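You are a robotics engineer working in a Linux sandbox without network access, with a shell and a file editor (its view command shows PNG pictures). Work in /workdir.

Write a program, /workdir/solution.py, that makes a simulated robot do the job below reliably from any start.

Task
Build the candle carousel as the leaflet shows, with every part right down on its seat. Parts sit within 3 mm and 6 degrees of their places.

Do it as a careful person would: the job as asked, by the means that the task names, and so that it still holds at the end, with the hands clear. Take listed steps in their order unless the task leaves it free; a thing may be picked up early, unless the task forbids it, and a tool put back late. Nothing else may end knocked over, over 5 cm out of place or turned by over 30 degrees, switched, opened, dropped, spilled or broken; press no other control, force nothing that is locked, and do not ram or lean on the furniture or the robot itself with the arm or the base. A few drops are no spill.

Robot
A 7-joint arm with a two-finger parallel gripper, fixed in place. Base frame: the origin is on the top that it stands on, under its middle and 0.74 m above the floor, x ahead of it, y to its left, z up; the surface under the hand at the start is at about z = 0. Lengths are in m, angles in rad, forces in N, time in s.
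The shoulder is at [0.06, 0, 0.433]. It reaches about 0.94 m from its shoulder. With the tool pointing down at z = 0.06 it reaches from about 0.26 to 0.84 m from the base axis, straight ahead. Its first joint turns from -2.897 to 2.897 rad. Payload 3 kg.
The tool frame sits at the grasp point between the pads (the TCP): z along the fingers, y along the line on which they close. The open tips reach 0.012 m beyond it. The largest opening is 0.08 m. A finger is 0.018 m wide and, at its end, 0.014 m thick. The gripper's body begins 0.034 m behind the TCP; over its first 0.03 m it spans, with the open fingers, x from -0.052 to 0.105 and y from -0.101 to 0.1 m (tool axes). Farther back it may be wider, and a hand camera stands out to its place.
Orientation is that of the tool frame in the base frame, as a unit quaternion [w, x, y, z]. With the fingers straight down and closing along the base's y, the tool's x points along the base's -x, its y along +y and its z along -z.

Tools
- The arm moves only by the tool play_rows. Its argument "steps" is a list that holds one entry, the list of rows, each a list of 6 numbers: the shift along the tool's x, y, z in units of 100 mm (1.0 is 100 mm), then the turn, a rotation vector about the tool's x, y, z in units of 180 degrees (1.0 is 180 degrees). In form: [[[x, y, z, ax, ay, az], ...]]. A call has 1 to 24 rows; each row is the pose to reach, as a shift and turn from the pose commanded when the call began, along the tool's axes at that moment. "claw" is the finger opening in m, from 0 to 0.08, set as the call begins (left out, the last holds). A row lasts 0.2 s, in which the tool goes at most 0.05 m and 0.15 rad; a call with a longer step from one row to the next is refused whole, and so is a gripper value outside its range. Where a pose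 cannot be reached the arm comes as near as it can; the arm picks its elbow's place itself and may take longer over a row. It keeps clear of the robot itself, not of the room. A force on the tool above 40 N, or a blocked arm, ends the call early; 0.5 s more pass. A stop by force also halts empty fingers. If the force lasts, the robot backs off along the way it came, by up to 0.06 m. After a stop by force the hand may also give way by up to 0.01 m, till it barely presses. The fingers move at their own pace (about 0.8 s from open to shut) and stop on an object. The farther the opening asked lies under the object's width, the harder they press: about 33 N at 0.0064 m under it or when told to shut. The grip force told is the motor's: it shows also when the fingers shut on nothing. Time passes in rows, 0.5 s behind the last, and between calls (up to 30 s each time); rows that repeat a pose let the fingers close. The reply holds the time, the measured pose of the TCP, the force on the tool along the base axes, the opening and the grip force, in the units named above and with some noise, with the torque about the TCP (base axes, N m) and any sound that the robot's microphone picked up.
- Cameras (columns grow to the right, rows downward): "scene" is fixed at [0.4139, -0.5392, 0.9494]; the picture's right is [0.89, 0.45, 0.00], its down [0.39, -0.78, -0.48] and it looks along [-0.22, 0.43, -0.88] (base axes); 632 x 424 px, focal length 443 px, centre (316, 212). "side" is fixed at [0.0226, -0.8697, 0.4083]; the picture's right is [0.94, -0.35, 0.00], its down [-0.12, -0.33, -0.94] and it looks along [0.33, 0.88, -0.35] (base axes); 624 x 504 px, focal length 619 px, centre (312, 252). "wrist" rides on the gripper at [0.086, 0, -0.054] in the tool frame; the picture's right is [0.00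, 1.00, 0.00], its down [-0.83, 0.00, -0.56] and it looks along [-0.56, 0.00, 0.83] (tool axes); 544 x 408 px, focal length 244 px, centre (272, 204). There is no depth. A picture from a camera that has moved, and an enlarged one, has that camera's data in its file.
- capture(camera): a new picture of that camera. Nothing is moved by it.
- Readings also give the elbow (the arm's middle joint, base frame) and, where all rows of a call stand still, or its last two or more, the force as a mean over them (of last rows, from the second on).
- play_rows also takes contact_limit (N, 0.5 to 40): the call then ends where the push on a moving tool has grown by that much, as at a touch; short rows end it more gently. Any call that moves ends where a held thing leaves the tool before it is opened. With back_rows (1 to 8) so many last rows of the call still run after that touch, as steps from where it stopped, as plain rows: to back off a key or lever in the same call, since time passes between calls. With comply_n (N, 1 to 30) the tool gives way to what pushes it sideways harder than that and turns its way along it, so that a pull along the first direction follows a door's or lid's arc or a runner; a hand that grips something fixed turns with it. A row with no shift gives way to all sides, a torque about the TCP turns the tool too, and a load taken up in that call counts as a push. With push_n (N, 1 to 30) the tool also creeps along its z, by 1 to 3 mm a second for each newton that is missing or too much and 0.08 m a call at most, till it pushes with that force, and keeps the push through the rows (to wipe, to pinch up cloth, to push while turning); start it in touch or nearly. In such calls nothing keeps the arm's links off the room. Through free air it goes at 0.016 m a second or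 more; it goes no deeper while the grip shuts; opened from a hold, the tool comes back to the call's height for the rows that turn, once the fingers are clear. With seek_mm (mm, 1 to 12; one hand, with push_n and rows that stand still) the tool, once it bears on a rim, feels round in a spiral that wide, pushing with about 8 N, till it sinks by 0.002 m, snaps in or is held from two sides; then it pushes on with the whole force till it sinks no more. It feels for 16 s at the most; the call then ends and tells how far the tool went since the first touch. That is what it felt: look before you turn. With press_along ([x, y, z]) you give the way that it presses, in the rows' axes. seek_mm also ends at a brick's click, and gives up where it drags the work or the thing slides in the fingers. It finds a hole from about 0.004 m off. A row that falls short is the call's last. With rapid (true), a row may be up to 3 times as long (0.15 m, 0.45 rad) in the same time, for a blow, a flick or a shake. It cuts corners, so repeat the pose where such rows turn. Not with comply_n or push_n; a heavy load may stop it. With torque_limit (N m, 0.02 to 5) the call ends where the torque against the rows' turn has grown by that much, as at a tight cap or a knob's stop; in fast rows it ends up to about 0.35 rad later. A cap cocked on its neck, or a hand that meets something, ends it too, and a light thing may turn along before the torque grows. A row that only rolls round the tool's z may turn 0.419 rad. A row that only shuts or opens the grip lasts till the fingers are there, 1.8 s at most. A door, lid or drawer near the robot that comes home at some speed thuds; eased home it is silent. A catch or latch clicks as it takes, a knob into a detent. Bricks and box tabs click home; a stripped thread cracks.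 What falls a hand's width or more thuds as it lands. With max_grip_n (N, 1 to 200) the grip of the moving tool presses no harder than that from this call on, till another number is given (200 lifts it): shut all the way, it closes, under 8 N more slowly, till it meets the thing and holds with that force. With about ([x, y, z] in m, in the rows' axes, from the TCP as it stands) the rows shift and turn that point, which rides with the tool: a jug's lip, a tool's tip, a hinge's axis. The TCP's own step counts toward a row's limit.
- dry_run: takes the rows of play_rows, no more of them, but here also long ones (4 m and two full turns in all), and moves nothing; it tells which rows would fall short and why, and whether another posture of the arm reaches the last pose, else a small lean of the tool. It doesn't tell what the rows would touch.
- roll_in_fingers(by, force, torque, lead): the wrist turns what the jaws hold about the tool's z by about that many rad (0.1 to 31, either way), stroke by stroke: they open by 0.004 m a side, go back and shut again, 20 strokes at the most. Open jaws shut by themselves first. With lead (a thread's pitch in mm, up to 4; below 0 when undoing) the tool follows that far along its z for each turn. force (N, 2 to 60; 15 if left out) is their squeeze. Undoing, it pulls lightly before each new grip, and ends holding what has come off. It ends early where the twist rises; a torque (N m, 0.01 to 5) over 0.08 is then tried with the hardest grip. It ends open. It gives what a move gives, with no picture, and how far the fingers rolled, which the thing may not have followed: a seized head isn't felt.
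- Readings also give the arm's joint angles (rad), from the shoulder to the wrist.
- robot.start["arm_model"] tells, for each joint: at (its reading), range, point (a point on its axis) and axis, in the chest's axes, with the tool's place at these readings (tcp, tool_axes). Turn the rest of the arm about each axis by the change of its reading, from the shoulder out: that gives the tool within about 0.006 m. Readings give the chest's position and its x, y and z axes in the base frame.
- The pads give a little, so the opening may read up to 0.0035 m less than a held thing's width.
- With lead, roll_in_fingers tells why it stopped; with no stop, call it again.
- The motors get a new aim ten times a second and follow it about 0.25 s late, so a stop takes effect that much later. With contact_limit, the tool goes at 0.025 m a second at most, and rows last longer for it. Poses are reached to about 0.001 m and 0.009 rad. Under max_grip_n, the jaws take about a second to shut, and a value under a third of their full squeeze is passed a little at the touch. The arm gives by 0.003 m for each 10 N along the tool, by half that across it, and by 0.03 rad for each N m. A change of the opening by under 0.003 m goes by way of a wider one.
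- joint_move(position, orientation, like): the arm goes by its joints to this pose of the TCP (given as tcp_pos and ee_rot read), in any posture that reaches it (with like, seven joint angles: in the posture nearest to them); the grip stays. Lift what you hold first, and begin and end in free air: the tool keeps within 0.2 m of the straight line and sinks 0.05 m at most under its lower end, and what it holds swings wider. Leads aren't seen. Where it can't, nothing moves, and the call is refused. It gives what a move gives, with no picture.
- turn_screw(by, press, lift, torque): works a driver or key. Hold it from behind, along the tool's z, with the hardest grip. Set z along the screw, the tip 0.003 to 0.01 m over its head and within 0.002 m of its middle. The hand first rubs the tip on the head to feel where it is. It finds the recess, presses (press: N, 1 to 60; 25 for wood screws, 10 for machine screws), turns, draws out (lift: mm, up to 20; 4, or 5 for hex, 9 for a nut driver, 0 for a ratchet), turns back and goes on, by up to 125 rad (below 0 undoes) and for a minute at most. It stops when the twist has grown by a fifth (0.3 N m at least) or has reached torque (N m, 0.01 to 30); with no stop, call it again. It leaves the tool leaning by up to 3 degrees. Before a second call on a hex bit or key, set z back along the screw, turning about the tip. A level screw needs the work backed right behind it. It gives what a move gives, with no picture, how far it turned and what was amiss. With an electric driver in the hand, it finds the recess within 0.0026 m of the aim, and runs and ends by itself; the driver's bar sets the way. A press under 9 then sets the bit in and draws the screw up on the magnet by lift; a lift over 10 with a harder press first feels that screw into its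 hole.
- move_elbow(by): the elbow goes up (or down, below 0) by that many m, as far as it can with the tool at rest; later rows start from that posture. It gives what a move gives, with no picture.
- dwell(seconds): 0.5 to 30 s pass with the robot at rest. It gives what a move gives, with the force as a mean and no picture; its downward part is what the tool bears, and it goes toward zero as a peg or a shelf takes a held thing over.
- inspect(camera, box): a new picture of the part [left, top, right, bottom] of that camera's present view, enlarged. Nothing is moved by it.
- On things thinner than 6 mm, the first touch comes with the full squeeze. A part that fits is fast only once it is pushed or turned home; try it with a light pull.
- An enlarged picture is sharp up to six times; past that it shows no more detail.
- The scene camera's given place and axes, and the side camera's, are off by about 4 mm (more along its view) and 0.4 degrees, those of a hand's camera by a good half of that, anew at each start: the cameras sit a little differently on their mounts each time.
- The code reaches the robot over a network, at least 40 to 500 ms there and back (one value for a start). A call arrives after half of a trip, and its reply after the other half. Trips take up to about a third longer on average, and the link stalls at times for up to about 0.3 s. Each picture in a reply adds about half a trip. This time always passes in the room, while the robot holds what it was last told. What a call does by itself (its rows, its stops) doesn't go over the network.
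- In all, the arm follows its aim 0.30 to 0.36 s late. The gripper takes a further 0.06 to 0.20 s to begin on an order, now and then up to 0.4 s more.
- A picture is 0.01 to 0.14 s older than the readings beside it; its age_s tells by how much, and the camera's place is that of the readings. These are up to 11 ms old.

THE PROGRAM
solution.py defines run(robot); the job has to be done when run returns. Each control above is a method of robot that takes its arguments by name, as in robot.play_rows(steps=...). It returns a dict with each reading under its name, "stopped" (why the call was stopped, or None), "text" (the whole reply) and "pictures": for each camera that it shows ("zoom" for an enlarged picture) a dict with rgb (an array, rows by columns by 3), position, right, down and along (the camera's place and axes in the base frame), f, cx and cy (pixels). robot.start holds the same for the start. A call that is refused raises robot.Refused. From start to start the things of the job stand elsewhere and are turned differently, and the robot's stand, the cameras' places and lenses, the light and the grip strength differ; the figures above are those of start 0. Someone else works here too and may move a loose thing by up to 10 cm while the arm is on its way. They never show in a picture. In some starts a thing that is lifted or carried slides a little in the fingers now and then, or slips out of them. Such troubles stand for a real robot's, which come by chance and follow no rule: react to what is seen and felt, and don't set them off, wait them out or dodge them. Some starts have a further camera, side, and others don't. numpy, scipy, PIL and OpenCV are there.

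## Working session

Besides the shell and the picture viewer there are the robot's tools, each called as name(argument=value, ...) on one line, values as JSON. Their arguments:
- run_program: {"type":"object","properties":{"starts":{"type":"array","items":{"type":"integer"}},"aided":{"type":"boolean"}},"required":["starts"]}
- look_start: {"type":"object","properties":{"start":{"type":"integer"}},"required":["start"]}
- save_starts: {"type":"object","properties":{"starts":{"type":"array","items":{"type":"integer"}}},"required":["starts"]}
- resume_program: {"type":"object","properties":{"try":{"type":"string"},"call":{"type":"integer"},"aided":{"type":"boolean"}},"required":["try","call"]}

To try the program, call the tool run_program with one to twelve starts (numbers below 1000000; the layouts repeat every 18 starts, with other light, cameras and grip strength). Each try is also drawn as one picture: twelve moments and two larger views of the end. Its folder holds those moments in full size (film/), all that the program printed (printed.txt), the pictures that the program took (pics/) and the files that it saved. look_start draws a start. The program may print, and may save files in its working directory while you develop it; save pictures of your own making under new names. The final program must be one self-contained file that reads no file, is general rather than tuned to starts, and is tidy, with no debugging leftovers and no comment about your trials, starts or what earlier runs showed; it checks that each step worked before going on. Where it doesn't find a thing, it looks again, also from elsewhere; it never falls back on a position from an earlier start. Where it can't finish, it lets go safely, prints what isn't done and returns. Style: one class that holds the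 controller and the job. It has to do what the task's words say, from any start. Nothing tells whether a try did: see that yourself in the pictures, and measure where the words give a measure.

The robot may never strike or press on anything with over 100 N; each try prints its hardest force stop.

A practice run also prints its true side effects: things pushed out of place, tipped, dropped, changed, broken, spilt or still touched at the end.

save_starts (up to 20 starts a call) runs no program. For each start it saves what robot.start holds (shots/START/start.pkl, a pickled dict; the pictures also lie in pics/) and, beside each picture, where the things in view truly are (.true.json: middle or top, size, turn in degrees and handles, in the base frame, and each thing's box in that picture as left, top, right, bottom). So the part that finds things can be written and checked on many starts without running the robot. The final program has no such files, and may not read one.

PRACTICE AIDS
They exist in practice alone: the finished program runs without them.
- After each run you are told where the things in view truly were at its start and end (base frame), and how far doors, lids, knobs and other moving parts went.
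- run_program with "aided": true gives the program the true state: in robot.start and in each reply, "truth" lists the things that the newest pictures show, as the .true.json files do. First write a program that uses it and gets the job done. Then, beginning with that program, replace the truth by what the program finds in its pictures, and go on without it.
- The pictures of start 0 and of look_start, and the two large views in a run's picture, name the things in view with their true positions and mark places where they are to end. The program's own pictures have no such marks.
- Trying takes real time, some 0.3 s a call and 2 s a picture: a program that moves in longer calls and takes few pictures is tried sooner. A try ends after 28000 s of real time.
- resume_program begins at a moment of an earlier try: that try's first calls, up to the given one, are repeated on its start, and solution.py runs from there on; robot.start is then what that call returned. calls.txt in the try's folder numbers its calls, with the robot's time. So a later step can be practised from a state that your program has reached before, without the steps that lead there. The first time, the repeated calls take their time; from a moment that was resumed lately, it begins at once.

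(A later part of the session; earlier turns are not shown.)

```bash
cd /workdir && cat src/d_cam.py src/e_kinds.py src/f_find.py
```

```text
# ---------------------------------------------------------------- pictures

def make_view(picture):
    axes = np.c_[picture["right"], picture["down"], picture["along"]]
    told = pose(picture["position"], Rotation.from_matrix(axes).as_matrix())
    rgb = np.asarray(picture["rgb"], np.float32)
    return Record(rgb=rgb, told=told, pose=told, f=picture["f"], size=np.array(rgb.shape[1::-1]),
                  centre=np.array([picture["cx"], picture["cy"]]) - 0.5)


def project(view, points):
    """Pixels and depths of points."""
    local = (points - view.pose[:3, 3]) @ view.pose[:3, :3]
    depth = local[..., 2]
    return view.centre + view.f * local[..., :2] / np.maximum(depth, 1e-3)[..., None], depth


def rays(view, pixels):
    """Directions through pixels, each one unit of depth long."""
    flat = (pixels - view.centre) / view.f
    return flat @ view.pose[:3, :2].T + view.pose[:3, 2]


def in_frame(view, pixels, border=0):
    return ((pixels >= border) & (pixels <= view.size - 1 - border)).all(-1)


def sample(image, pixels):
    """Interpolated values of an image at a two-dimensional array of pixels."""
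    return cv2.remap(image, pixels.astype(np.float32), None, cv2.INTER_LINEAR)


def depth_of(view, pixels, solids, place):
    """The depth at which each pixel's ray first meets the solids (inf where it misses)."""
    eye = (view.pose[:3, 3] - place[:3, 3]) @ place[:3, :3]
    ways = rays(view, pixels) @ place[:3, :3]
    units, depth = unit(ways), np.full(len(pixels), np.inf)
    for s in solids:
        to = s.middle - eye
        near = np.flatnonzero(to @ to - (units @ to) ** 2 < s.radius ** 2)
        if len(near):
            slope = ways[near] @ s.planes[:, :3].T + 1e-12
            cut = -(s.planes[:, :3] @ eye + s.planes[:, 3]) / slope
            enter = np.where(slope < 0, cut, 0).max(1)
            leave = np.where(slope > 0, cut, np.inf).min(1)
            depth[near] = np.minimum(depth[near], np.where(enter < leave, enter, np.inf))
    return depth


def outline(view, solids, place, spacing):
    """Points (in the solids' own frame) on their joint outline, and its outward normals."""
    points, normals = [np.zeros((0, 3))], [np.zeros((0, 2))]
    for s in solids:
        pixels, depth = project(view, apply(place, s.corners))
        if depth.min() < 0.01 or (pixels.max(0) < 0).any() or (pixels.min(0) > view.size).any():
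            continue
        a = cv2.convexHull(pixels.astype(np.float32), returnPoints=False)[:, 0]
        b = np.roll(a, -1)
        sides = pixels[b] - pixels[a]
        ends = np.cumsum(norm(sides))
        along = np.arange(spacing / 2, ends[-1], spacing)
        k = np.searchsorted(ends, along)
        back = ((ends[k] - along) / norm(sides[k]))[:, None]
        points.append(s.corners[a[k]] * back + s.corners[b[k]] * (1 - back))
        normals.append(unit(sides[k])[:, ::-1] * [1, -1])
    points, normals = np.vstack(points), np.vstack(normals)
    pixels = project(view, apply(place, points))[0]
    keep = in_frame(view, pixels, 5)
    keep[keep] = np.isinf(depth_of(view, (pixels + normals)[keep], solids, place))
    return points[keep], normals[keep]


# Logarithms of red and of blue over green, less those of the table top.
PALETTE = dict(
    table=[(0, 0), (-0.1, -0.1), (0.02, -0.12), (-0.03, 0.1)],
    white=[(0.1, 0.07), (0.11, 0.12), (0.12, 0.01)],
    grey=[(0.07, 0.22), (0.02, 0.35)],
    walnut=[(0.21, 0.08), (0.3, 0.01), (0.38, -0.09), (0.43, -0.19), (0.52, -0.15), (0.52, -0.28)],
    beech=[(0.21, -0.12), (0.26, -0.2), (0.3, -0.26), (0.33, -0.35)],
    oak=[(0.39, -0.3), (0.43, -0.41), (0.48, -0.5)],
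    brass=[(0.17, -0.35), (0.26, -0.5), (0.33, -0.65), (0.38, -1.0), (0.55, -0.8)],
    red=[(0.75, -0.03), (1.1, -0.15)],
    green=[(-0.35, -0.22), (-0.65, -0.45)],
    blue=[(-0.15, 0.45), (-0.3, 0.7)])
COLOURS = [*PALETTE, "glare", "hidden"]
TABLE, WHITE, GREY, GLARE, HIDDEN = map(COLOURS.index, ("table", "white", "grey", "glare", "hidden"))
MISTAKEN = dict(white=dict(grey=0.3, glare=1), grey=dict(white=1, glare=1), walnut=dict(oak=0.5),
                beech=dict(oak=0.3, brass=0.2, glare=0.5), oak=dict(walnut=0.3, beech=0.3, brass=0.2),
                brass=dict(glare=0.9, beech=0.25, oak=0.2), red=dict(walnut=0.15))
MATCH = np.array([[MISTAKEN.get(a, {}).get(b, a == b) for b in COLOURS] for a in COLOURS], float)


def colour_table():
    steps = np.arange(-150, 151) / 100
    grid = np.stack(np.meshgrid(steps, steps, indexing="ij"), -1)
    return np.argmin([norm(grid[:, :, None] - PALETTE[c]).min(-1) for c in PALETTE], axis=0).astype(np.uint8)


COLOUR_TABLE = colour_table()


def tints(view):
    logs = np.log(cv2.GaussianBlur(view.rgb, (0, 0), 0.8 if view.f < 400 else 1.3) + 8)
    return logs[..., ::2] - logs[..., 1:2]


def table_tint(views):
    """The commonest greenish tint in the views."""
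    values = np.vstack([tints(v)[::4, ::4].reshape(-1, 2) for v in views])
    counts, red, blue = np.histogram2d(*values.T, (50, 100), ((-0.28, -0.03), (-0.5, 0)))
    i, j = np.unravel_index(cv2.GaussianBlur(counts, (0, 0), 2).argmax(), counts.shape)
    return np.median(values[norm(values - [red[i], blue[j]]) < 0.05], axis=0)


def name_colours(view, tint):
    """Gives each pixel the number of its colour, and blanks out the robot's own hand."""
    index = np.clip((tints(view) - tint) * 100 + 150.5, 0, 300).astype(int)
    view.colours = COLOUR_TABLE[index[..., 0], index[..., 1]]
    view.colours[(view.colours == WHITE) & (view.rgb[..., 1] < 60)] = GREY
    view.colours[(view.rgb[..., 0] > 243) & (view.rgb[..., 1] > 235)] = GLARE
    for corners in finger_corners(view.gap):
        pixels = project(view, apply(view.tool, corners))[0]
        cv2.fillConvexPoly(view.colours, cv2.convexHull(pixels.round().astype(np.int32)), HIDDEN)


def finger_corners(gap):
    """Convex pieces that cover what the hand's camera sees of the hand."""
    half = gap * 500
    pad = block((-10.5, 10.5), (half - 0.7, half + 17), (-8.5, 13.5))
    shank = block((-11, 11), (half + 3, half + 18), (-3,)) + block((-13, 13), (half + 8, half + 29), (-22, -40))
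    pieces = [np.array(p) * [1, side, 1] for p in (pad, shank) for side in (1, -1)]
    return [p / 1000 for p in pieces + [np.array(block((-22, 22), (-100, 100), (-32, -60)))]]


def colours_at(view, pixels):
    """The colour numbers at pixels; outside the picture nothing is known."""
    index = np.clip(pixels + 0.5, 0, view.size - 1).astype(int)
    return np.where(in_frame(view, pixels), view.colours[index[..., 1], index[..., 0]], HIDDEN)


def share_showing(views, points, colours):
    """For each point, the share of the views that show the colour there, and how many show anything."""
    hits, seen = np.zeros((2,) + points.shape[:-1])
    for view in views:
        found = colours_at(view, project(view, points)[0])
        hits += MATCH[colours, found]
        seen += found != HIDDEN
    return hits / np.maximum(seen, 1), seen


# ---------------------------------------------------------------- the kit (drawn in mm)

QUARTERS = np.arange(4) * np.pi / 2
WOODEN_PEGS = polar(68, QUARTERS + np.pi / 4, 24)
BRASS_PINS = polar(93, QUARTERS, 24)
FIGURE_PEGS = polar(33, QUARTERS[::2], 19)
RACK_PEGS = np.array(block((-75, -25, 25, 75), (26,), (12,)))
RACK_SOCKETS = RACK_PEGS * [1, -1, 1]


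def body(colour, solids, weight=1.0):
    """Solids of one colour; the weight is their share in recognising the thing."""
    return Record(colour=COLOURS.index(colour), solids=solids, weight=weight)


def pegs(colour, places, radius, height, chamfer, weight):
    profile = [(radius, 0), (radius, height - chamfer), (radius - chamfer, height)]
    return body(colour, [s for at in places for s in turned(profile, at=at)], weight)


def probe_rows(points, colour, weight):
    return np.c_[points, np.tile([colour, weight / len(points)], (len(points), 1))]


def probes(bodies, count):
    """Points that should show a body's colour, and points beside it that should not."""
    random, rows = np.random.default_rng(0), []
    for b in (b for b in bodies if b.weight):
        corners = np.vstack([s.corners for s in b.solids])
        points = random.uniform(corners.min(0), corners.max(0), (400 * count, 3))
        inner = np.vstack([points[outside_by(points, b.solids) < 0][:count], [s.middle for s in b.solids]])
        beside = np.repeat(inner, 30, 0)
        beside = random.permutation(beside + polar(0.02, random.uniform(0, 2 * np.pi, len(beside))))
        beside = beside[outside_by(beside, b.solids) > 0.006][:count]
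        weight = b.weight / sum(other.weight for other in bodies)
        rows += [probe_rows(inner, b.colour, weight), probe_rows(beside, b.colour, -0.8 * weight)]
    return np.vstack(rows)


def kind(name, bodies, spheres, mark, period=0.0, count=16):
    """A kind of thing. The mark is a point inside its first body; the period is that of its symmetry."""
    solids = [s for b in bodies for s in b.solids]
    hull = solid(np.vstack([s.corners for s in solids]) * 1000)
    return Record(name=name, bodies=bodies, solids=solids, hull=hull, balls=balls(*spheres),
                  mark=np.array(mark) / 1000, period=period, probes=probes(bodies, count))


def axis_balls(*pairs):
    return [(0, 0, z, r) for r, z in pairs]


def fan_blades():
    blade = np.vstack([block((x,), (-w, w), (-0.8, 0.8)) for x, w in ((15, 4), (87.7, 20.8), (97.7, 10))])
    blade = blade @ about(0, 0.408).T + [0, 0, 19.3]
    return [solid(blade @ about(2, k * np.pi / 5).T) for k in range(10)]


BASE = kind("base", [
    body("walnut", turned([(111, 0), (113, 2.5), (113, 15), (109, 24)]), 4),
    pegs("beech", WOODEN_PEGS, 3.9, 14, 1.4, 0.5), pegs("brass", BRASS_PINS, 2.9, 10, 1, 0.2),
    body("brass", turned([(13.8, 24), (13.8, 26)]), 0.5), pegs("brass", [(0, 0, 26)], 3, 13, 1, 0)],
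    [*[ring(r, 12, 12, n) for r, n in ((101, 48), (83, 30), (62, 20), (40, 12), (18, 6))],
     np.c_[WOODEN_PEGS + [0, 0, 9], [5] * 4], np.c_[BRASS_PINS + [0, 0, 6], [4] * 4], (0, 0, 35, 4)],
    (0, 0, 20), np.pi / 2, 30)
TURNTABLE = kind("turntable", [
    body("white", turned([(50, 12), (50, 19)], [(20, 0), (20, 12)]), 3),
    body("beech", turned([(7, 19), (7, 94)])), pegs("beech", FIGURE_PEGS, 2.9, 10, 1, 0.4),
    body("grey", turned([(2.5, 94), (2.5, 174), (1.5, 175)]), 0)],
    [*[ring(r, 13, 6, n) for r, n in ((44, 36), (32, 20), (19, 10))], np.c_[FIGURE_PEGS + [0, 0, 6], [4, 4]],
     ring(14, 6, 6, 8), chain((0, 0, 24, 7.5), (0, 0, 89, 7.5), 8), chain((0, 0, 97, 3), (0, 0, 173, 3), 5)],
    (0, 0, 15), np.pi, 24)
GNOME = kind("gnome", [
    body("blue", turned([(12, 0), (13.5, 11.5), (13.5, 21.5), (6.5, 35)]), 2),
    body("red", turned([(9.3, 46.5), (1, 64)])),
    body("beech", turned([(6.5, 35), (8.6, 39), (9, 42), (8, 46.5)]), 0)],
    axis_balls((13.5, 11), (13.5, 20), (9, 32), (9.5, 42), (8, 50), (5, 57), (2.5, 62)), (0, 0, 10))
TREE = kind("fir tree", [
    body("green", turned([(12, 0), (12, 13)], [(14.5, 13), (7.6, 28.2)], [(12, 28.2), (5.1, 43.2)],
                         [(8.5, 43.2), (0.3, 62)]))],
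    axis_balls((13, 10), (14.5, 14), (11, 22), (12, 29), (8.5, 37), (8.5, 44), (5, 52), (3, 59)), (0, 0, 18))
PILLAR = kind("pillar", [
    body("beech", turned([(11, 0), (11, 16.5), (7.6, 21.7)], [(7.6, 21.7), (8, 26.5), (8, 115)],
                         [(8, 26.5), (9.3, 32.8), (8, 37)], [(8, 95), (9.3, 100.3), (8, 106.5)],
                         [(3.9, 115), (3.9, 127.5), (2.4, 129)]))],
    [(0, 0, 9, 12), chain((0, 0, 22, 9), (0, 0, 109, 9), 8), *axis_balls((4.5, 119), (4.5, 125))], (0, 0, 60))
CROSS = kind("top cross", [
    body("walnut", [solid(block((-81, 81), (-11, 11), (0, 11))), solid(block((-11, 11), (-81, 81), (0, 11)))])],
    [chain((-76, y, 5.5, 6.5), (76, y, 5.5, 6.5), 9)[:, order]
     for y in (-5.5, 5.5) for order in ([0, 1, 2, 3], [1, 0, 2, 3])], (0, 0, 6), np.pi / 2, 40)
CUP = kind("candle cup", [
    body("brass", turned([(12, 0), (12, 2), (7, 11)], [(7, 11), (16, 15.3), (16, 16.1)], [(10, 16), (10, 30)]))],
    [ring(8, 4, 4, 8), ring(13, 15, 3, 14), (0, 0, 21, 11)], (0, 0, 15))
CANDLE = kind("candle", [body("red", turned([(7, 0), (7, 66), (1.9, 72)]))],
              [chain((0, 0, 6, 7.3), (0, 0, 64, 7.3), 7), (0, 0, 76, 3)], (0, 0, 36))
FAN = kind("fan wheel", [
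    body("red", turned([(16, 0), (16, 30), (12, 33)], [(12, 33), (12, 50.4), (9, 53), (0.3, 54)])),
    body("beech", fan_blades(), 2)],
    [(0, 0, 15, 17), (0, 0, 42, 13.5), *[ring(r, 19, 11, n) for r, n in ((88, 40), (70, 28), (50, 18), (30, 10))]],
    (0, 0, 35), np.pi / 5, 40)
RACK = kind("rack", [
    body("oak", [solid(block((-100, 100), (-47.5, 47.5), (0, 12)))]),
    pegs("oak", RACK_SOCKETS, 12, 10, 0.5, 0), pegs("beech", RACK_PEGS, 3.9, 10, 1, 0)],
    [*[chain((-92, y, 3, 9), (92, y, 3, 9), 14) for y in np.linspace(-39, 39, 6)],
     np.c_[RACK_SOCKETS, [13] * 4], np.c_[RACK_PEGS + [0, 0, 8], [5] * 4]], (0, 0, 10), 2 * np.pi, 30)
FULL_RACK = kind("rack", [RACK.bodies[0]] + [
    body(colour, [solid(s.corners * 1000 + at) for at in places for s in part.solids])
    for colour, part, places in (("beech", PILLAR, RACK_PEGS), ("red", CANDLE, RACK_SOCKETS))],
    [RACK.balls * 1000], (0, 0, 10), 2 * np.pi, 24)
LEAFLET = kind("leaflet", [
    body("white", [solid(block((0, 4), (-203, 203), (0,)) + block((150, 154), (-203, 203), (265,)))])],
    [*[chain((x, -194, z, 12), (x, 194, z, 12), 19) for x, z in np.linspace((12, 0), (156, 254), 17)],
     *[chain((x, -165, z, 35), (x, 165, z, 35), 45)
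       for x, z in ((70, 20), (120, 20), (170, 20), (130, 90), (150, 160))]], (5, 0, 9), 2 * np.pi)


def leaflet_border(inset):
    """Points along the foot and the lower sides of the leaflet, this far inside its edge."""
    foot = [(inset / 2, y) for y in np.linspace(-170, 170, 4)]
    sides = [(up, side * (203 - inset)) for up in (12, 26, 40) for side in (-1, 1)]
    return np.array([(0.49 * up, y, max(0.87 * up, 0)) for up, y in foot + sides]) / 1000


LEAFLET.probes = np.vstack([probe_rows(leaflet_border(side * inset), TABLE, -side / 6)
                            for inset in (3, 8, 16, 30, 55, 90) for side in (1, -1)])


# ---------------------------------------------------------------- finding things by colour

def plane_grid(low, high, step, height=0.0):
    x, y = np.meshgrid(np.arange(low[0], high[0], step), np.arange(low[1], high[1], step), indexing="ij")
    return np.stack([x, y, np.full(x.shape, height)], -1)


def table_extent(views):
    """The low and the high corner of the table top."""
    grid = plane_grid((-0.4, -1.2), (1.1, 1.2), 0.005)
    green = cv2.morphologyEx((share_showing(views, grid, TABLE)[0] > 0.6).astype(np.uint8),
                             cv2.MORPH_OPEN, np.ones((9, 9), np.uint8))
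    x, y = grid[green.sum(1) > 40, 0, 0], grid[0, green.sum(0) > 30, 1]
    return np.array([[x.min(), y.min()], [x.max(), y.max()]])


def likeness(views, probes, places):
    """How well the colours in the views agree with the probes at each of the places."""
    share, seen = share_showing(views, apply(places, probes[:, :3]), probes[:, 3].astype(int))
    return np.where(seen > 0, share, 0.3) @ probes[:, 4]


def moved(places, moves):
    """Places shifted on the table and turned about the upright, by rows of (x, y, angle)."""
    return pose(places[..., :3, 3] + moves * [1, 1, 0], about(2, moves[..., 2]) @ places[..., :3, :3])


def climb(views, what, place, turning, step=0.008):
    """The likeliest place near the given one, and its likeness."""
    moves = np.array(block((0, -1, 1), (0, -1, 1), (0, -1, 1) if turning else (0,))) / [1, 1, what.hull.radius]
    for _ in range(30):
        tries = moved(place, moves * step)
        scores = likeness(views, what.probes, tries)
        place = tries[scores.argmax()]
        step /= 1 if scores.argmax() else 2
        if step < 0.0009:
            break
    return Record(score=scores.max(), pose=place)


def middle_of(what, places):
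    return apply(places, what.hull.middle[None])[..., 0, :]


def search(views, what, area, allowed, count=1, rest=np.eye(4)):
    """The likeliest places of a kind of thing that rests in the given way, best first."""
    step = np.clip(what.hull.radius / 10, 0.004, 0.012)
    mark = apply(rest, what.mark[None])[0]
    grid = plane_grid(*area, step, mark[2])
    share = share_showing(views, grid, what.bodies[0].colour)[0]
    if what.period:
        share = cv2.morphologyEx(share, cv2.MORPH_CLOSE, np.ones((5, 5), np.uint8))
    seeds = grid[share > 0.35] * [1, 1, 0]
    seeds = seeds[allowed(seeds)]
    period = what.period if rest[2, 2] > 0.999 else 2 * np.pi
    yaws = np.arange(0, period + 1e-6, min(0.3, 1.6 * step / what.hull.radius))
    places = (pose(seeds[:, None], about(2, yaws)) @ shifted(rest, -mark * [1, 1, 0])).reshape(-1, 4, 4)
    if len(places) > 800:
        places = places[np.argsort(-likeness(views, what.probes[::3], places))[:800]]
    scores = likeness(views, what.probes, places)
    found = []
    while len(found) < count + 2 and scores.max(initial=0) > 0.15:
        best = places[scores.argmax()]
        scores[norm(middle_of(what, places) - middle_of(what, best)) < 0.024] = 0
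        new = climb(views, what, best, period > 0, step)
        if all(norm(middle_of(what, new.pose) - middle_of(what, f.pose)) > 0.02 for f in found):
            found.append(new)
    return sorted(found, key=lambda f: -f.score)
```

```bash
cd /workdir && cat src/g_plan.py src/h_grips.py src/i_fit.py
```

```text
# ---------------------------------------------------------------- planning moves
# A scene holds the spheres to keep clear of, the table's extent, the finger gap and the
# spheres of the load (in the tool frame).

HAND_ROOM = (0.004, 0.016)
ARM_ROOM = (0.006, 0.03)


def near_balls(spheres, points, reach):
    points = points.reshape(-1, 3)
    outside = np.maximum(points.min(0) - spheres[:, :3], spheres[:, :3] - points.max(0))
    return spheres[norm(np.maximum(outside, 0)) - spheres[:, 3] < reach]


def wall_room(points, scene):
    """Distance to the table top, the walls behind it and to its left, and the furniture to its right."""
    x, y, z = np.moveaxis(points[..., :3], -1, 0)
    (_, right), (back, left) = scene.extent
    return np.minimum.reduce([z, back - 0.01 - x, left - 0.01 - y, np.maximum(y - right + 0.03, z - 0.3)])


def tool_room(tools, scene):
    """Room around the hand at poses (n, 4, 4)."""
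    corners = np.vstack([block(*box.T) for box in hand_boxes(scene.gap)])
    walls = (wall_room(apply(tools, corners), scene) + np.repeat(BOX_ALLOWANCE, 8)).min(1)
    middles = apply(tools, np.array([[0.01, 0, -0.08]]))
    return np.minimum(walls, hand_room(tools, near_balls(scene.balls, middles, 0.13 + FAR), scene.gap))


def spheres_room(spheres, scene):
    """Room around groups of spheres (n, k, 4)."""
    if not spheres.size:
        return np.full(len(spheres), FAR)
    others = near_balls(scene.balls, spheres[..., :3], spheres[..., 3].max() + FAR)
    return np.minimum(ball_room(spheres, others), (wall_room(spheres, scene) - spheres[..., 3]).min(1))


def arm_room(q, scene):
    """Room around the arm in postures (n, 7), the robot's own body included."""
    links = link_poses(q)
    spheres = np.concatenate([carried(*pair) for pair in zip(links, LINK_BALLS)], 1)
    return np.minimum(spheres_room(spheres, scene), own_room(q, links, scene.gap))


def whole_room(q, scene):
    tools = link_poses(q)[4]
    return np.minimum.reduce([tool_room(tools, scene), arm_room(q, scene),
                              spheres_room(carried(tools, scene.load), scene)])


def tightness(room, least, ample):
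    """A cost that is nil with ample room and endless with less than the least."""
    return np.where(room < least, np.inf, 4 * np.maximum((ample - room) / (ample - least), 0) ** 2)


def plan_postures(tools, scene):
    """The cost of leading the tool through the poses, and the best posture for the last of them."""
    q = postures(tools[:1], 0.04, 0.04)[1]
    if not len(q):
        return np.inf, None
    path = [q[np.argsort(awkwardness(q) + tightness(arm_room(q, scene), *ARM_ROOM))[:12]]]
    for tool in tools[:0:-2][::-1]:
        path.append(follow(path[-1], tool))
    q = np.concatenate(path)
    ease = np.linalg.svd(jacobian(q) * np.repeat([[1], [0.3]], 3, 0), compute_uv=False)[:, -1]
    cost = (awkwardness(q) + tightness(arm_room(q, scene), *ARM_ROOM) + tightness(ease, 0.02, 0.07)
            + np.where(joint_room(q).min(1) < 0.035, np.inf, 0)).reshape(len(path), -1).max(0)
    return cost.min(), path[-1][cost.argmin()]


def plan_stroke(end, rise, away, scene):
    """The way out from a tool pose: straight up by rise, then away until the arm can travel."""
    back, best = -end[:3, 2], Record(cost=np.inf)
    lift = np.linspace(0, rise, 2 + int(rise / 0.015))[:, None] * UP
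    for way in unit(np.array([UP, UP + back, back, back * [1, 1, 0.2]])):
        leave = rise * UP + np.linspace(0, away, 2 + int(away / 0.012))[1:, None] * way
        tools = shifted(end, np.vstack([lift, leave]))
        hand, load = tool_room(tools, scene), spheres_room(carried(tools[len(lift):], scene.load), scene)
        cost = (tightness(hand.min(), *HAND_ROOM) + tightness(load.min(), 0.001, 0.005)
                + tightness(min(hand[-1], load[-1]), 0.006, 0.025))
        if cost < best.cost - 0.02:
            best = Record(cost=cost, end=end, rise=rise, out=leave[-1])
            path = tools
    if np.isfinite(best.cost):
        cost, best.q = plan_postures(path, scene)
        best.cost += cost
    return best


def stroke_options(ends, rise, away, scene, extra=0.0):
    """Tool poses (grips, variants, 4, 4) with a low guess of what a stroke to each of them costs."""
    flat = ends.reshape(-1, 4, 4)
    cost = np.concatenate([tightness(tool_room(flat[i:i + 48], scene), *HAND_ROOM)
                           for i in range(0, len(flat), 48)])
    roomy, posture = np.flatnonzero(np.isfinite(cost)), np.full(len(flat), np.inf)
    if len(roomy):
        index, q = postures(flat[roomy], 0.12, 0.04)
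        np.minimum.at(posture, roomy[index], awkwardness(q))
    extra = np.broadcast_to(extra, ends.shape[:2])
    return Record(ends=ends, rise=rise, away=away, scene=scene, extra=extra, strokes={},
                  cost=(cost + posture).reshape(extra.shape) + extra)


def choose(*options):
    """The grip whose strokes cost least in all, as (grip number, strokes), or None."""
    while True:
        total = sum(o.cost.min(1) for o in options)
        grip = total.argmin()
        if np.isinf(total[grip]):
            return None
        keys = [(grip, o.cost[grip].argmin()) for o in options]
        unsure = [(o, key) for o, key in zip(options, keys) if key not in o.strokes]
        if not unsure:
            return grip, [o.strokes[key] for o, key in zip(options, keys)]
        o, key = unsure[-1]
        o.strokes[key] = plan_stroke(o.ends[key], o.rise, o.away, o.scene)
        o.strokes[key].variant = key[1]
        o.cost += 0.01
        for known, stroke in o.strokes.items():
            o.cost[known] = stroke.cost + o.extra[known]


def joint_line(a, b, step=0.015):
    """Postures on the straight way from a to b, so close that nothing moves much more than the step."""
    corners = np.array(block((-0.05, 0.1), (-0.1, 0.1), (-0.2, 0.1)))
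    track = apply(link_poses(np.linspace(a, b, 7))[4], corners)
    return np.linspace(a, b, 3 + int(norm(np.diff(track, axis=0)).max(1).sum() / step))


def plan_route(start, goal, scene, upright=None):
    """Postures to pass between start and goal, or None. upright (tool axes) should keep pointing up."""
    ends = np.array([start, goal])
    end_room, end_tools = whole_room(ends, scene), link_poses(ends)[4]
    random, nodes, judged = np.random.default_rng(1), ends, {}

    def fine(q):
        tools = link_poses(q)[4]
        gone = norm(tools[:, None, :3, 3] - end_tools[:, :3, 3])
        wanted = np.minimum((np.minimum(end_room - 0.003, 0.02) + 0.15 * gone).min(1), 0.03)
        good = whole_room(q, scene) > wanted
        return good if upright is None else good & (tools[:, 2, :3] @ upright > 0.8)

    def clear(i, j):
        if (i, j) not in judged:
            line = joint_line(nodes[i], nodes[j])
            judged[i, j] = all(fine(part).all() for part in (line[1::4], line))
        return judged[i, j]

    if clear(0, 1):
        return [goal]
    for spread in (0.12, 0.25, 0.4, 0.7, 1.2):
        q = start + np.clip(random.uniform(-0.4, 1.4, (160, 1)), 0, 1) * (goal - start)
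        q = np.clip(q + random.normal(0, spread, q.shape), JOINT_LOW + 0.08, JOINT_HIGH - 0.08)
        nodes = np.vstack([nodes, q[fine(q)][:50]])
        tips = link_poses(nodes)[4][:, :3, 3]
        lengths = 0.3 + norm(nodes[:, None] - nodes) ** 1.2 + 3 * norm(tips[:, None] - tips)
        for _ in range(50):
            for (i, j), good in judged.items():
                if not good:
                    lengths[i, j] = lengths[j, i] = 0
            before, chain_of = dijkstra(lengths, indices=0, return_predecessors=True)[1], [1]
            while chain_of[0] > 0:
                chain_of.insert(0, before[chain_of[0]])
            if chain_of[0] < 0:
                break
            if all(clear(i, j) for i, j in zip(chain_of, chain_of[1:])):
                return list(nodes[chain_of[1:]])
    return None


def legs(a, b):
    """Cuts a straight way in joint space into legs on which the tool goes nearly straight."""
    track = link_poses(np.linspace(a, b, 9))[4][:, :3, 3]
    sag = min(track[0, 2], track[-1, 2]) - track[:, 2].min()
    if sag < 0.03 and norm(track - np.linspace(track[0], track[-1], 9)).max() < 0.1:
        return [b]
    return legs(a, (a + b) / 2) + legs((a + b) / 2, b)


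def between(a, b, count):
    """Poses from a to b, evenly shifted and turned."""
    part = np.linspace(0, 1, count)[:, None]
    return pose(a[:3, 3] + part * (b - a)[:3, 3], a[:3, :3] @ turn(part * turn_vector(a[:3, :3].T @ b[:3, :3])))


# ---------------------------------------------------------------- grips and seats

PAD_MIDDLE = 0.00275
LEANS = np.radians([-60, -45, -35, -26, -18, -10, 0, 10, 20, 30, 40, 48, 55, 62, 70, 78])


def spins(count, period=2 * np.pi):
    return pose(rotation=about(2, np.arange(count) * period / count))


def set_grips(what, spots, turns=np.eye(4)[None]):
    """Lists a kind's grips, from spots (x, y, z of the pads' middle, width, cost) and turns about its axis."""
    tools, widths, costs = [], [], []
    for *middle, width, cost in spots:
        for lean in LEANS:
            axes = tool_axes(0.0, lean)
            tool = pose(np.array(middle) / 1000 - PAD_MIDDLE * axes[:, 2], axes)
            if hand_room(tool[None], what.balls, width / 1000 + 0.008)[0] > 0.003:
                tools.append(tool)
                widths.append(width / 1000)
                costs.append(cost + 0.15 * lean ** 2 + 1.5 * min(lean, 0) ** 2)
    what.grips = (turns @ np.array(tools)[:, None]).reshape(-1, 4, 4)
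    what.widths, what.grip_costs = np.repeat(widths, len(turns)), np.repeat(costs, len(turns))


set_grips(BASE, [(0, side * 34.5, 39, 75, 0) for side in (1, -1)], spins(8)[1::2])
set_grips(TURNTABLE, [(0, 0, 160, 5, 0), (0, 0, 140, 5, 0.1)], spins(12, np.pi))
set_grips(GNOME, [(0, 0, 19, 27, 0), (0, 0, 24, 27, 0.4)])
set_grips(TREE, [(0, 0, 16, 29, 0.2), (0, 0, 31, 24, 0)])
set_grips(PILLAR, [(0, 0, 82, 16, 0), (0, 0, 101, 18.6, 0.2)])
set_grips(CROSS, [(x, 0, z, 22, (-36 - x) / 30 + (z - 11) / 7) for x in (-36, -50, -64) for z in (11, 13)])
set_grips(CUP, [(0, 0, 29, 20, 0)])
set_grips(CANDLE, [(0, 0, 52, 14, 0), (0, 0, 40, 14, 0), (0, 0, 30, 14, 0.1)])
set_grips(FAN, [(0, 0, 46, 24, 0)], spins(2, np.pi / 5))


def symmetries(what):
    """The turns about its axis that leave a kind of thing looking the same."""
    return spins(round(2 * np.pi / what.period) if what.period else 24)


def at_mm(position, yaw=0.0):
    return pose(np.asarray(position) / 1000, about(2, yaw))


def seats(what, host, positions, depth, yaw=0.0):
    """Where parts of a kind sit on their host, and how far (mm) they slide down onto it."""
    return [Record(kind=what, host=host, local=at_mm(p, yaw), depth=depth / 1000, part=None) for p in positions]


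def leaflet_steps():
    return [seats(TURNTABLE, BASE, [(0, 0, 26)], 13),
            seats(GNOME, TURNTABLE, FIGURE_PEGS[:1], 10) + seats(TREE, TURNTABLE, FIGURE_PEGS[1:], 10),
            seats(PILLAR, BASE, WOODEN_PEGS, 14),
            seats(CROSS, BASE, [(0, 0, 139)], 62, np.pi / 4),
            seats(CUP, BASE, BRASS_PINS, 10),
            seats(CANDLE, BASE, BRASS_PINS + [0, 0, 16], 14),
            seats(FAN, TURNTABLE, [(0, 0, 145)], 30)]


# ---------------------------------------------------------------- fitting outlines

def make_thing(what, place):
    """A thing of some kind. It keeps the height and tilt at which it rests until it is moved."""
    return Record(kind=what, pose=place, rest=place, host=None, seat=None)


def levelled(thing):
    """The thing's pose, put back to the height and tilt at which it rests."""
    change = thing.pose[:3, :3] @ thing.rest[:3, :3].T
    shift = middle_of(thing.kind, thing.pose)
    place = moved(thing.rest, np.array([0, 0, np.arctan2(change[1, 0], change[0, 0])]))
    return shifted(place, (shift - middle_of(thing.kind, place)) * [1, 1, 0])


def nearest_depth(view, pixels, things):
    """The depth at which each pixel's ray first meets one of the things."""
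    depth, ways = np.full(len(pixels), np.inf), unit(rays(view, pixels))
    for thing in things:
        to = middle_of(thing.kind, thing.pose) - view.pose[:3, 3]
        if (to @ to - (ways @ to) ** 2 < thing.kind.hull.radius ** 2).any():
            depth = np.minimum(depth, depth_of(view, pixels, thing.kind.solids, thing.pose))
    return depth


def open_outline(view, what, part, place, others):
    """The points and normals of the outline of one body of a thing that nothing hides."""
    scale = view.f / norm(middle_of(what, place) - view.pose[:3, 3])
    points, normals = outline(view, part.solids, place, np.clip(part.solids[0].radius * scale / 20, 1.5, 7))
    pixels, depth = project(view, apply(place, points))
    siblings = [s for b in what.bodies if b is not part for s in b.solids]
    keep = np.ones(len(points), bool)
    for side in (-1, 1):
        beside = pixels + side * (2 + 0.0005 * scale) * normals
        front = np.minimum(nearest_depth(view, beside, others), depth_of(view, beside, siblings, place))
        keep &= (front > depth - 0.002 - 4 / scale) & (colours_at(view, beside) != HIDDEN)
    return points[keep], normals[keep]


def edge_offsets(view, pixels, normals, colour, reach):
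    """How far along each normal the edge of a patch of the colour lies, and how distinct it is."""
    step = max(0.5, reach / 16)
    inset = int(np.ceil(2.5 / step))
    count = int(reach / step) + inset + 3
    offsets = np.arange(-count, count + 1) * step
    line = pixels[:, None] + offsets[:, None] * normals[:, None]
    image = cv2.GaussianBlur(view.rgb, (0, 0), max(0.7, 0.6 * step))
    aside = normals[:, None, ::-1] * [1, -1]
    rgb = sum(sample(image, line + k * aside) for k in (-1, 0, 1)) / 3
    slope = np.gradient(np.log(rgb + 12), axis=1)
    light = slope.mean(-1)
    contrast = np.sqrt(norm(slope - light[..., None]) ** 2 + 0.06 * light ** 2) / min(step, 1)
    colours = colours_at(view, line)
    match, known = MATCH[colour, colours], colours != HIDDEN
    merit = contrast * (0.15 + np.roll(match, inset, 1)) * (1 - 0.75 * np.roll(match, -inset, 1))
    merit *= np.roll(known, inset, 1) & np.roll(known, -inset, 1) & (abs(offsets) <= reach)
    best = (merit * np.exp(-0.7 * (offsets / reach) ** 2)).argmax(1)
    rows, around = np.arange(len(best))[:, None], np.maximum(best, 3)[:, None] + np.arange(-3, 4)
    steep = norm(np.gradient(rgb, axis=1))[rows, around]
    steep = np.maximum(steep - 0.4 * steep.max(1, keepdims=True), 1e-9)
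    return (steep * offsets[around]).sum(1) / steep.sum(1), np.minimum(merit[rows[:, 0], best] / 0.012, 1) ** 2


def trace(views, what, place, others, reach):
    """Pairs the outline of a thing with the edges seen within reach (m) of it."""
    traces = []
    for view in views:
        for part in what.bodies:
            points, normals = open_outline(view, what, part, place, others)
            if len(points) > 5:
                pixels, depth = project(view, apply(place, points))
                scale = view.f / np.median(depth)
                span = max(2.0, reach * scale)
                offsets, trust = edge_offsets(view, pixels, normals, part.colour, span)
                traces.append(Record(view=view, points=points, normals=normals, trust=trust, span=span,
                                     edges=pixels + offsets[:, None] * normals, noise=0.35 + 0.00008 * scale))
    return traces


def twist(six):
    return pose(six[:3], turn(six[3:]))


def misfit(t, place, frames):
    """How far a trace's edges lie outside the outline, and how that changes with twists in the frames."""
    points = apply(place, t.points)
    pixels, depth = project(t.view, points)
    inward = ((pixels - t.view.centre) * t.normals).sum(1) / t.view.f
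    pull = np.c_[t.normals, -inward] @ t.view.pose[:3, :3].T * (t.view.f / depth)[:, None]
    slopes = [v @ f[:3, :3] for f in frames for v in (pull, np.cross(points - f[:3, 3], pull))]
    return ((t.edges - pixels) * t.normals).sum(1), np.hstack(slopes)


def fit(views, what, place, others, play, reaches, frame=None, camera_play=1e-7):
    """Fits a thing's outline to the views.

    play tells how far the thing is expected to be shifted and turned, along the axes of the frame
    (by default the room's, at the thing's middle). With camera_play, the camera's seat on the hand
    is corrected too. The result holds the pose, the share of the visible outline that was found,
    the number of visible outline points, and the camera's correction.
    """
    frame = pose(middle_of(what, place)) if frame is None else frame
    local, seats = np.linalg.inv(frame) @ place, [v.pose for v in views]
    stiffness = np.diag(np.r_[play, np.broadcast_to(camera_play, 6)] ** -2.0)
    state, traces, normal = np.zeros(12), [], stiffness
    for reach in reaches:
        traces = trace(views, what, place, others, reach)
        for sharpness in (1.5, 3, 5, 6, 6):
            normal, pull = stiffness.copy(), -stiffness @ state
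            for t in traces:
                miss, slopes = misfit(t, place, (frame @ twist(state[:6]), t.view.pose))
                slopes[:, 6:] *= -1
                weight = t.trust * min(1, 16 / len(miss)) / t.noise ** 2
                weight = weight / (1 + (miss / max(t.span / sharpness, t.noise)) ** 2) ** 2
                normal += slopes.T @ (slopes * weight[:, None])
                pull += slopes.T @ (miss * weight)
            state += np.linalg.solve(normal, pull)
            place = frame @ twist(state[:6]) @ local
            for view, seat in zip(views, seats):
                view.pose = seat @ twist(state[6:])
    hits = np.concatenate([[]] + [(t.trust > 0.1) & (abs(misfit(t, place, [frame])[0]) < 2.5 * t.noise)
                                  for t in traces])
    return Record(pose=place, found=hits.sum() / max(len(hits), 1), visible=len(hits),
                  camera=twist(state[6:]), doubt=np.sqrt(np.diag(np.linalg.inv(normal)))[:6])
```

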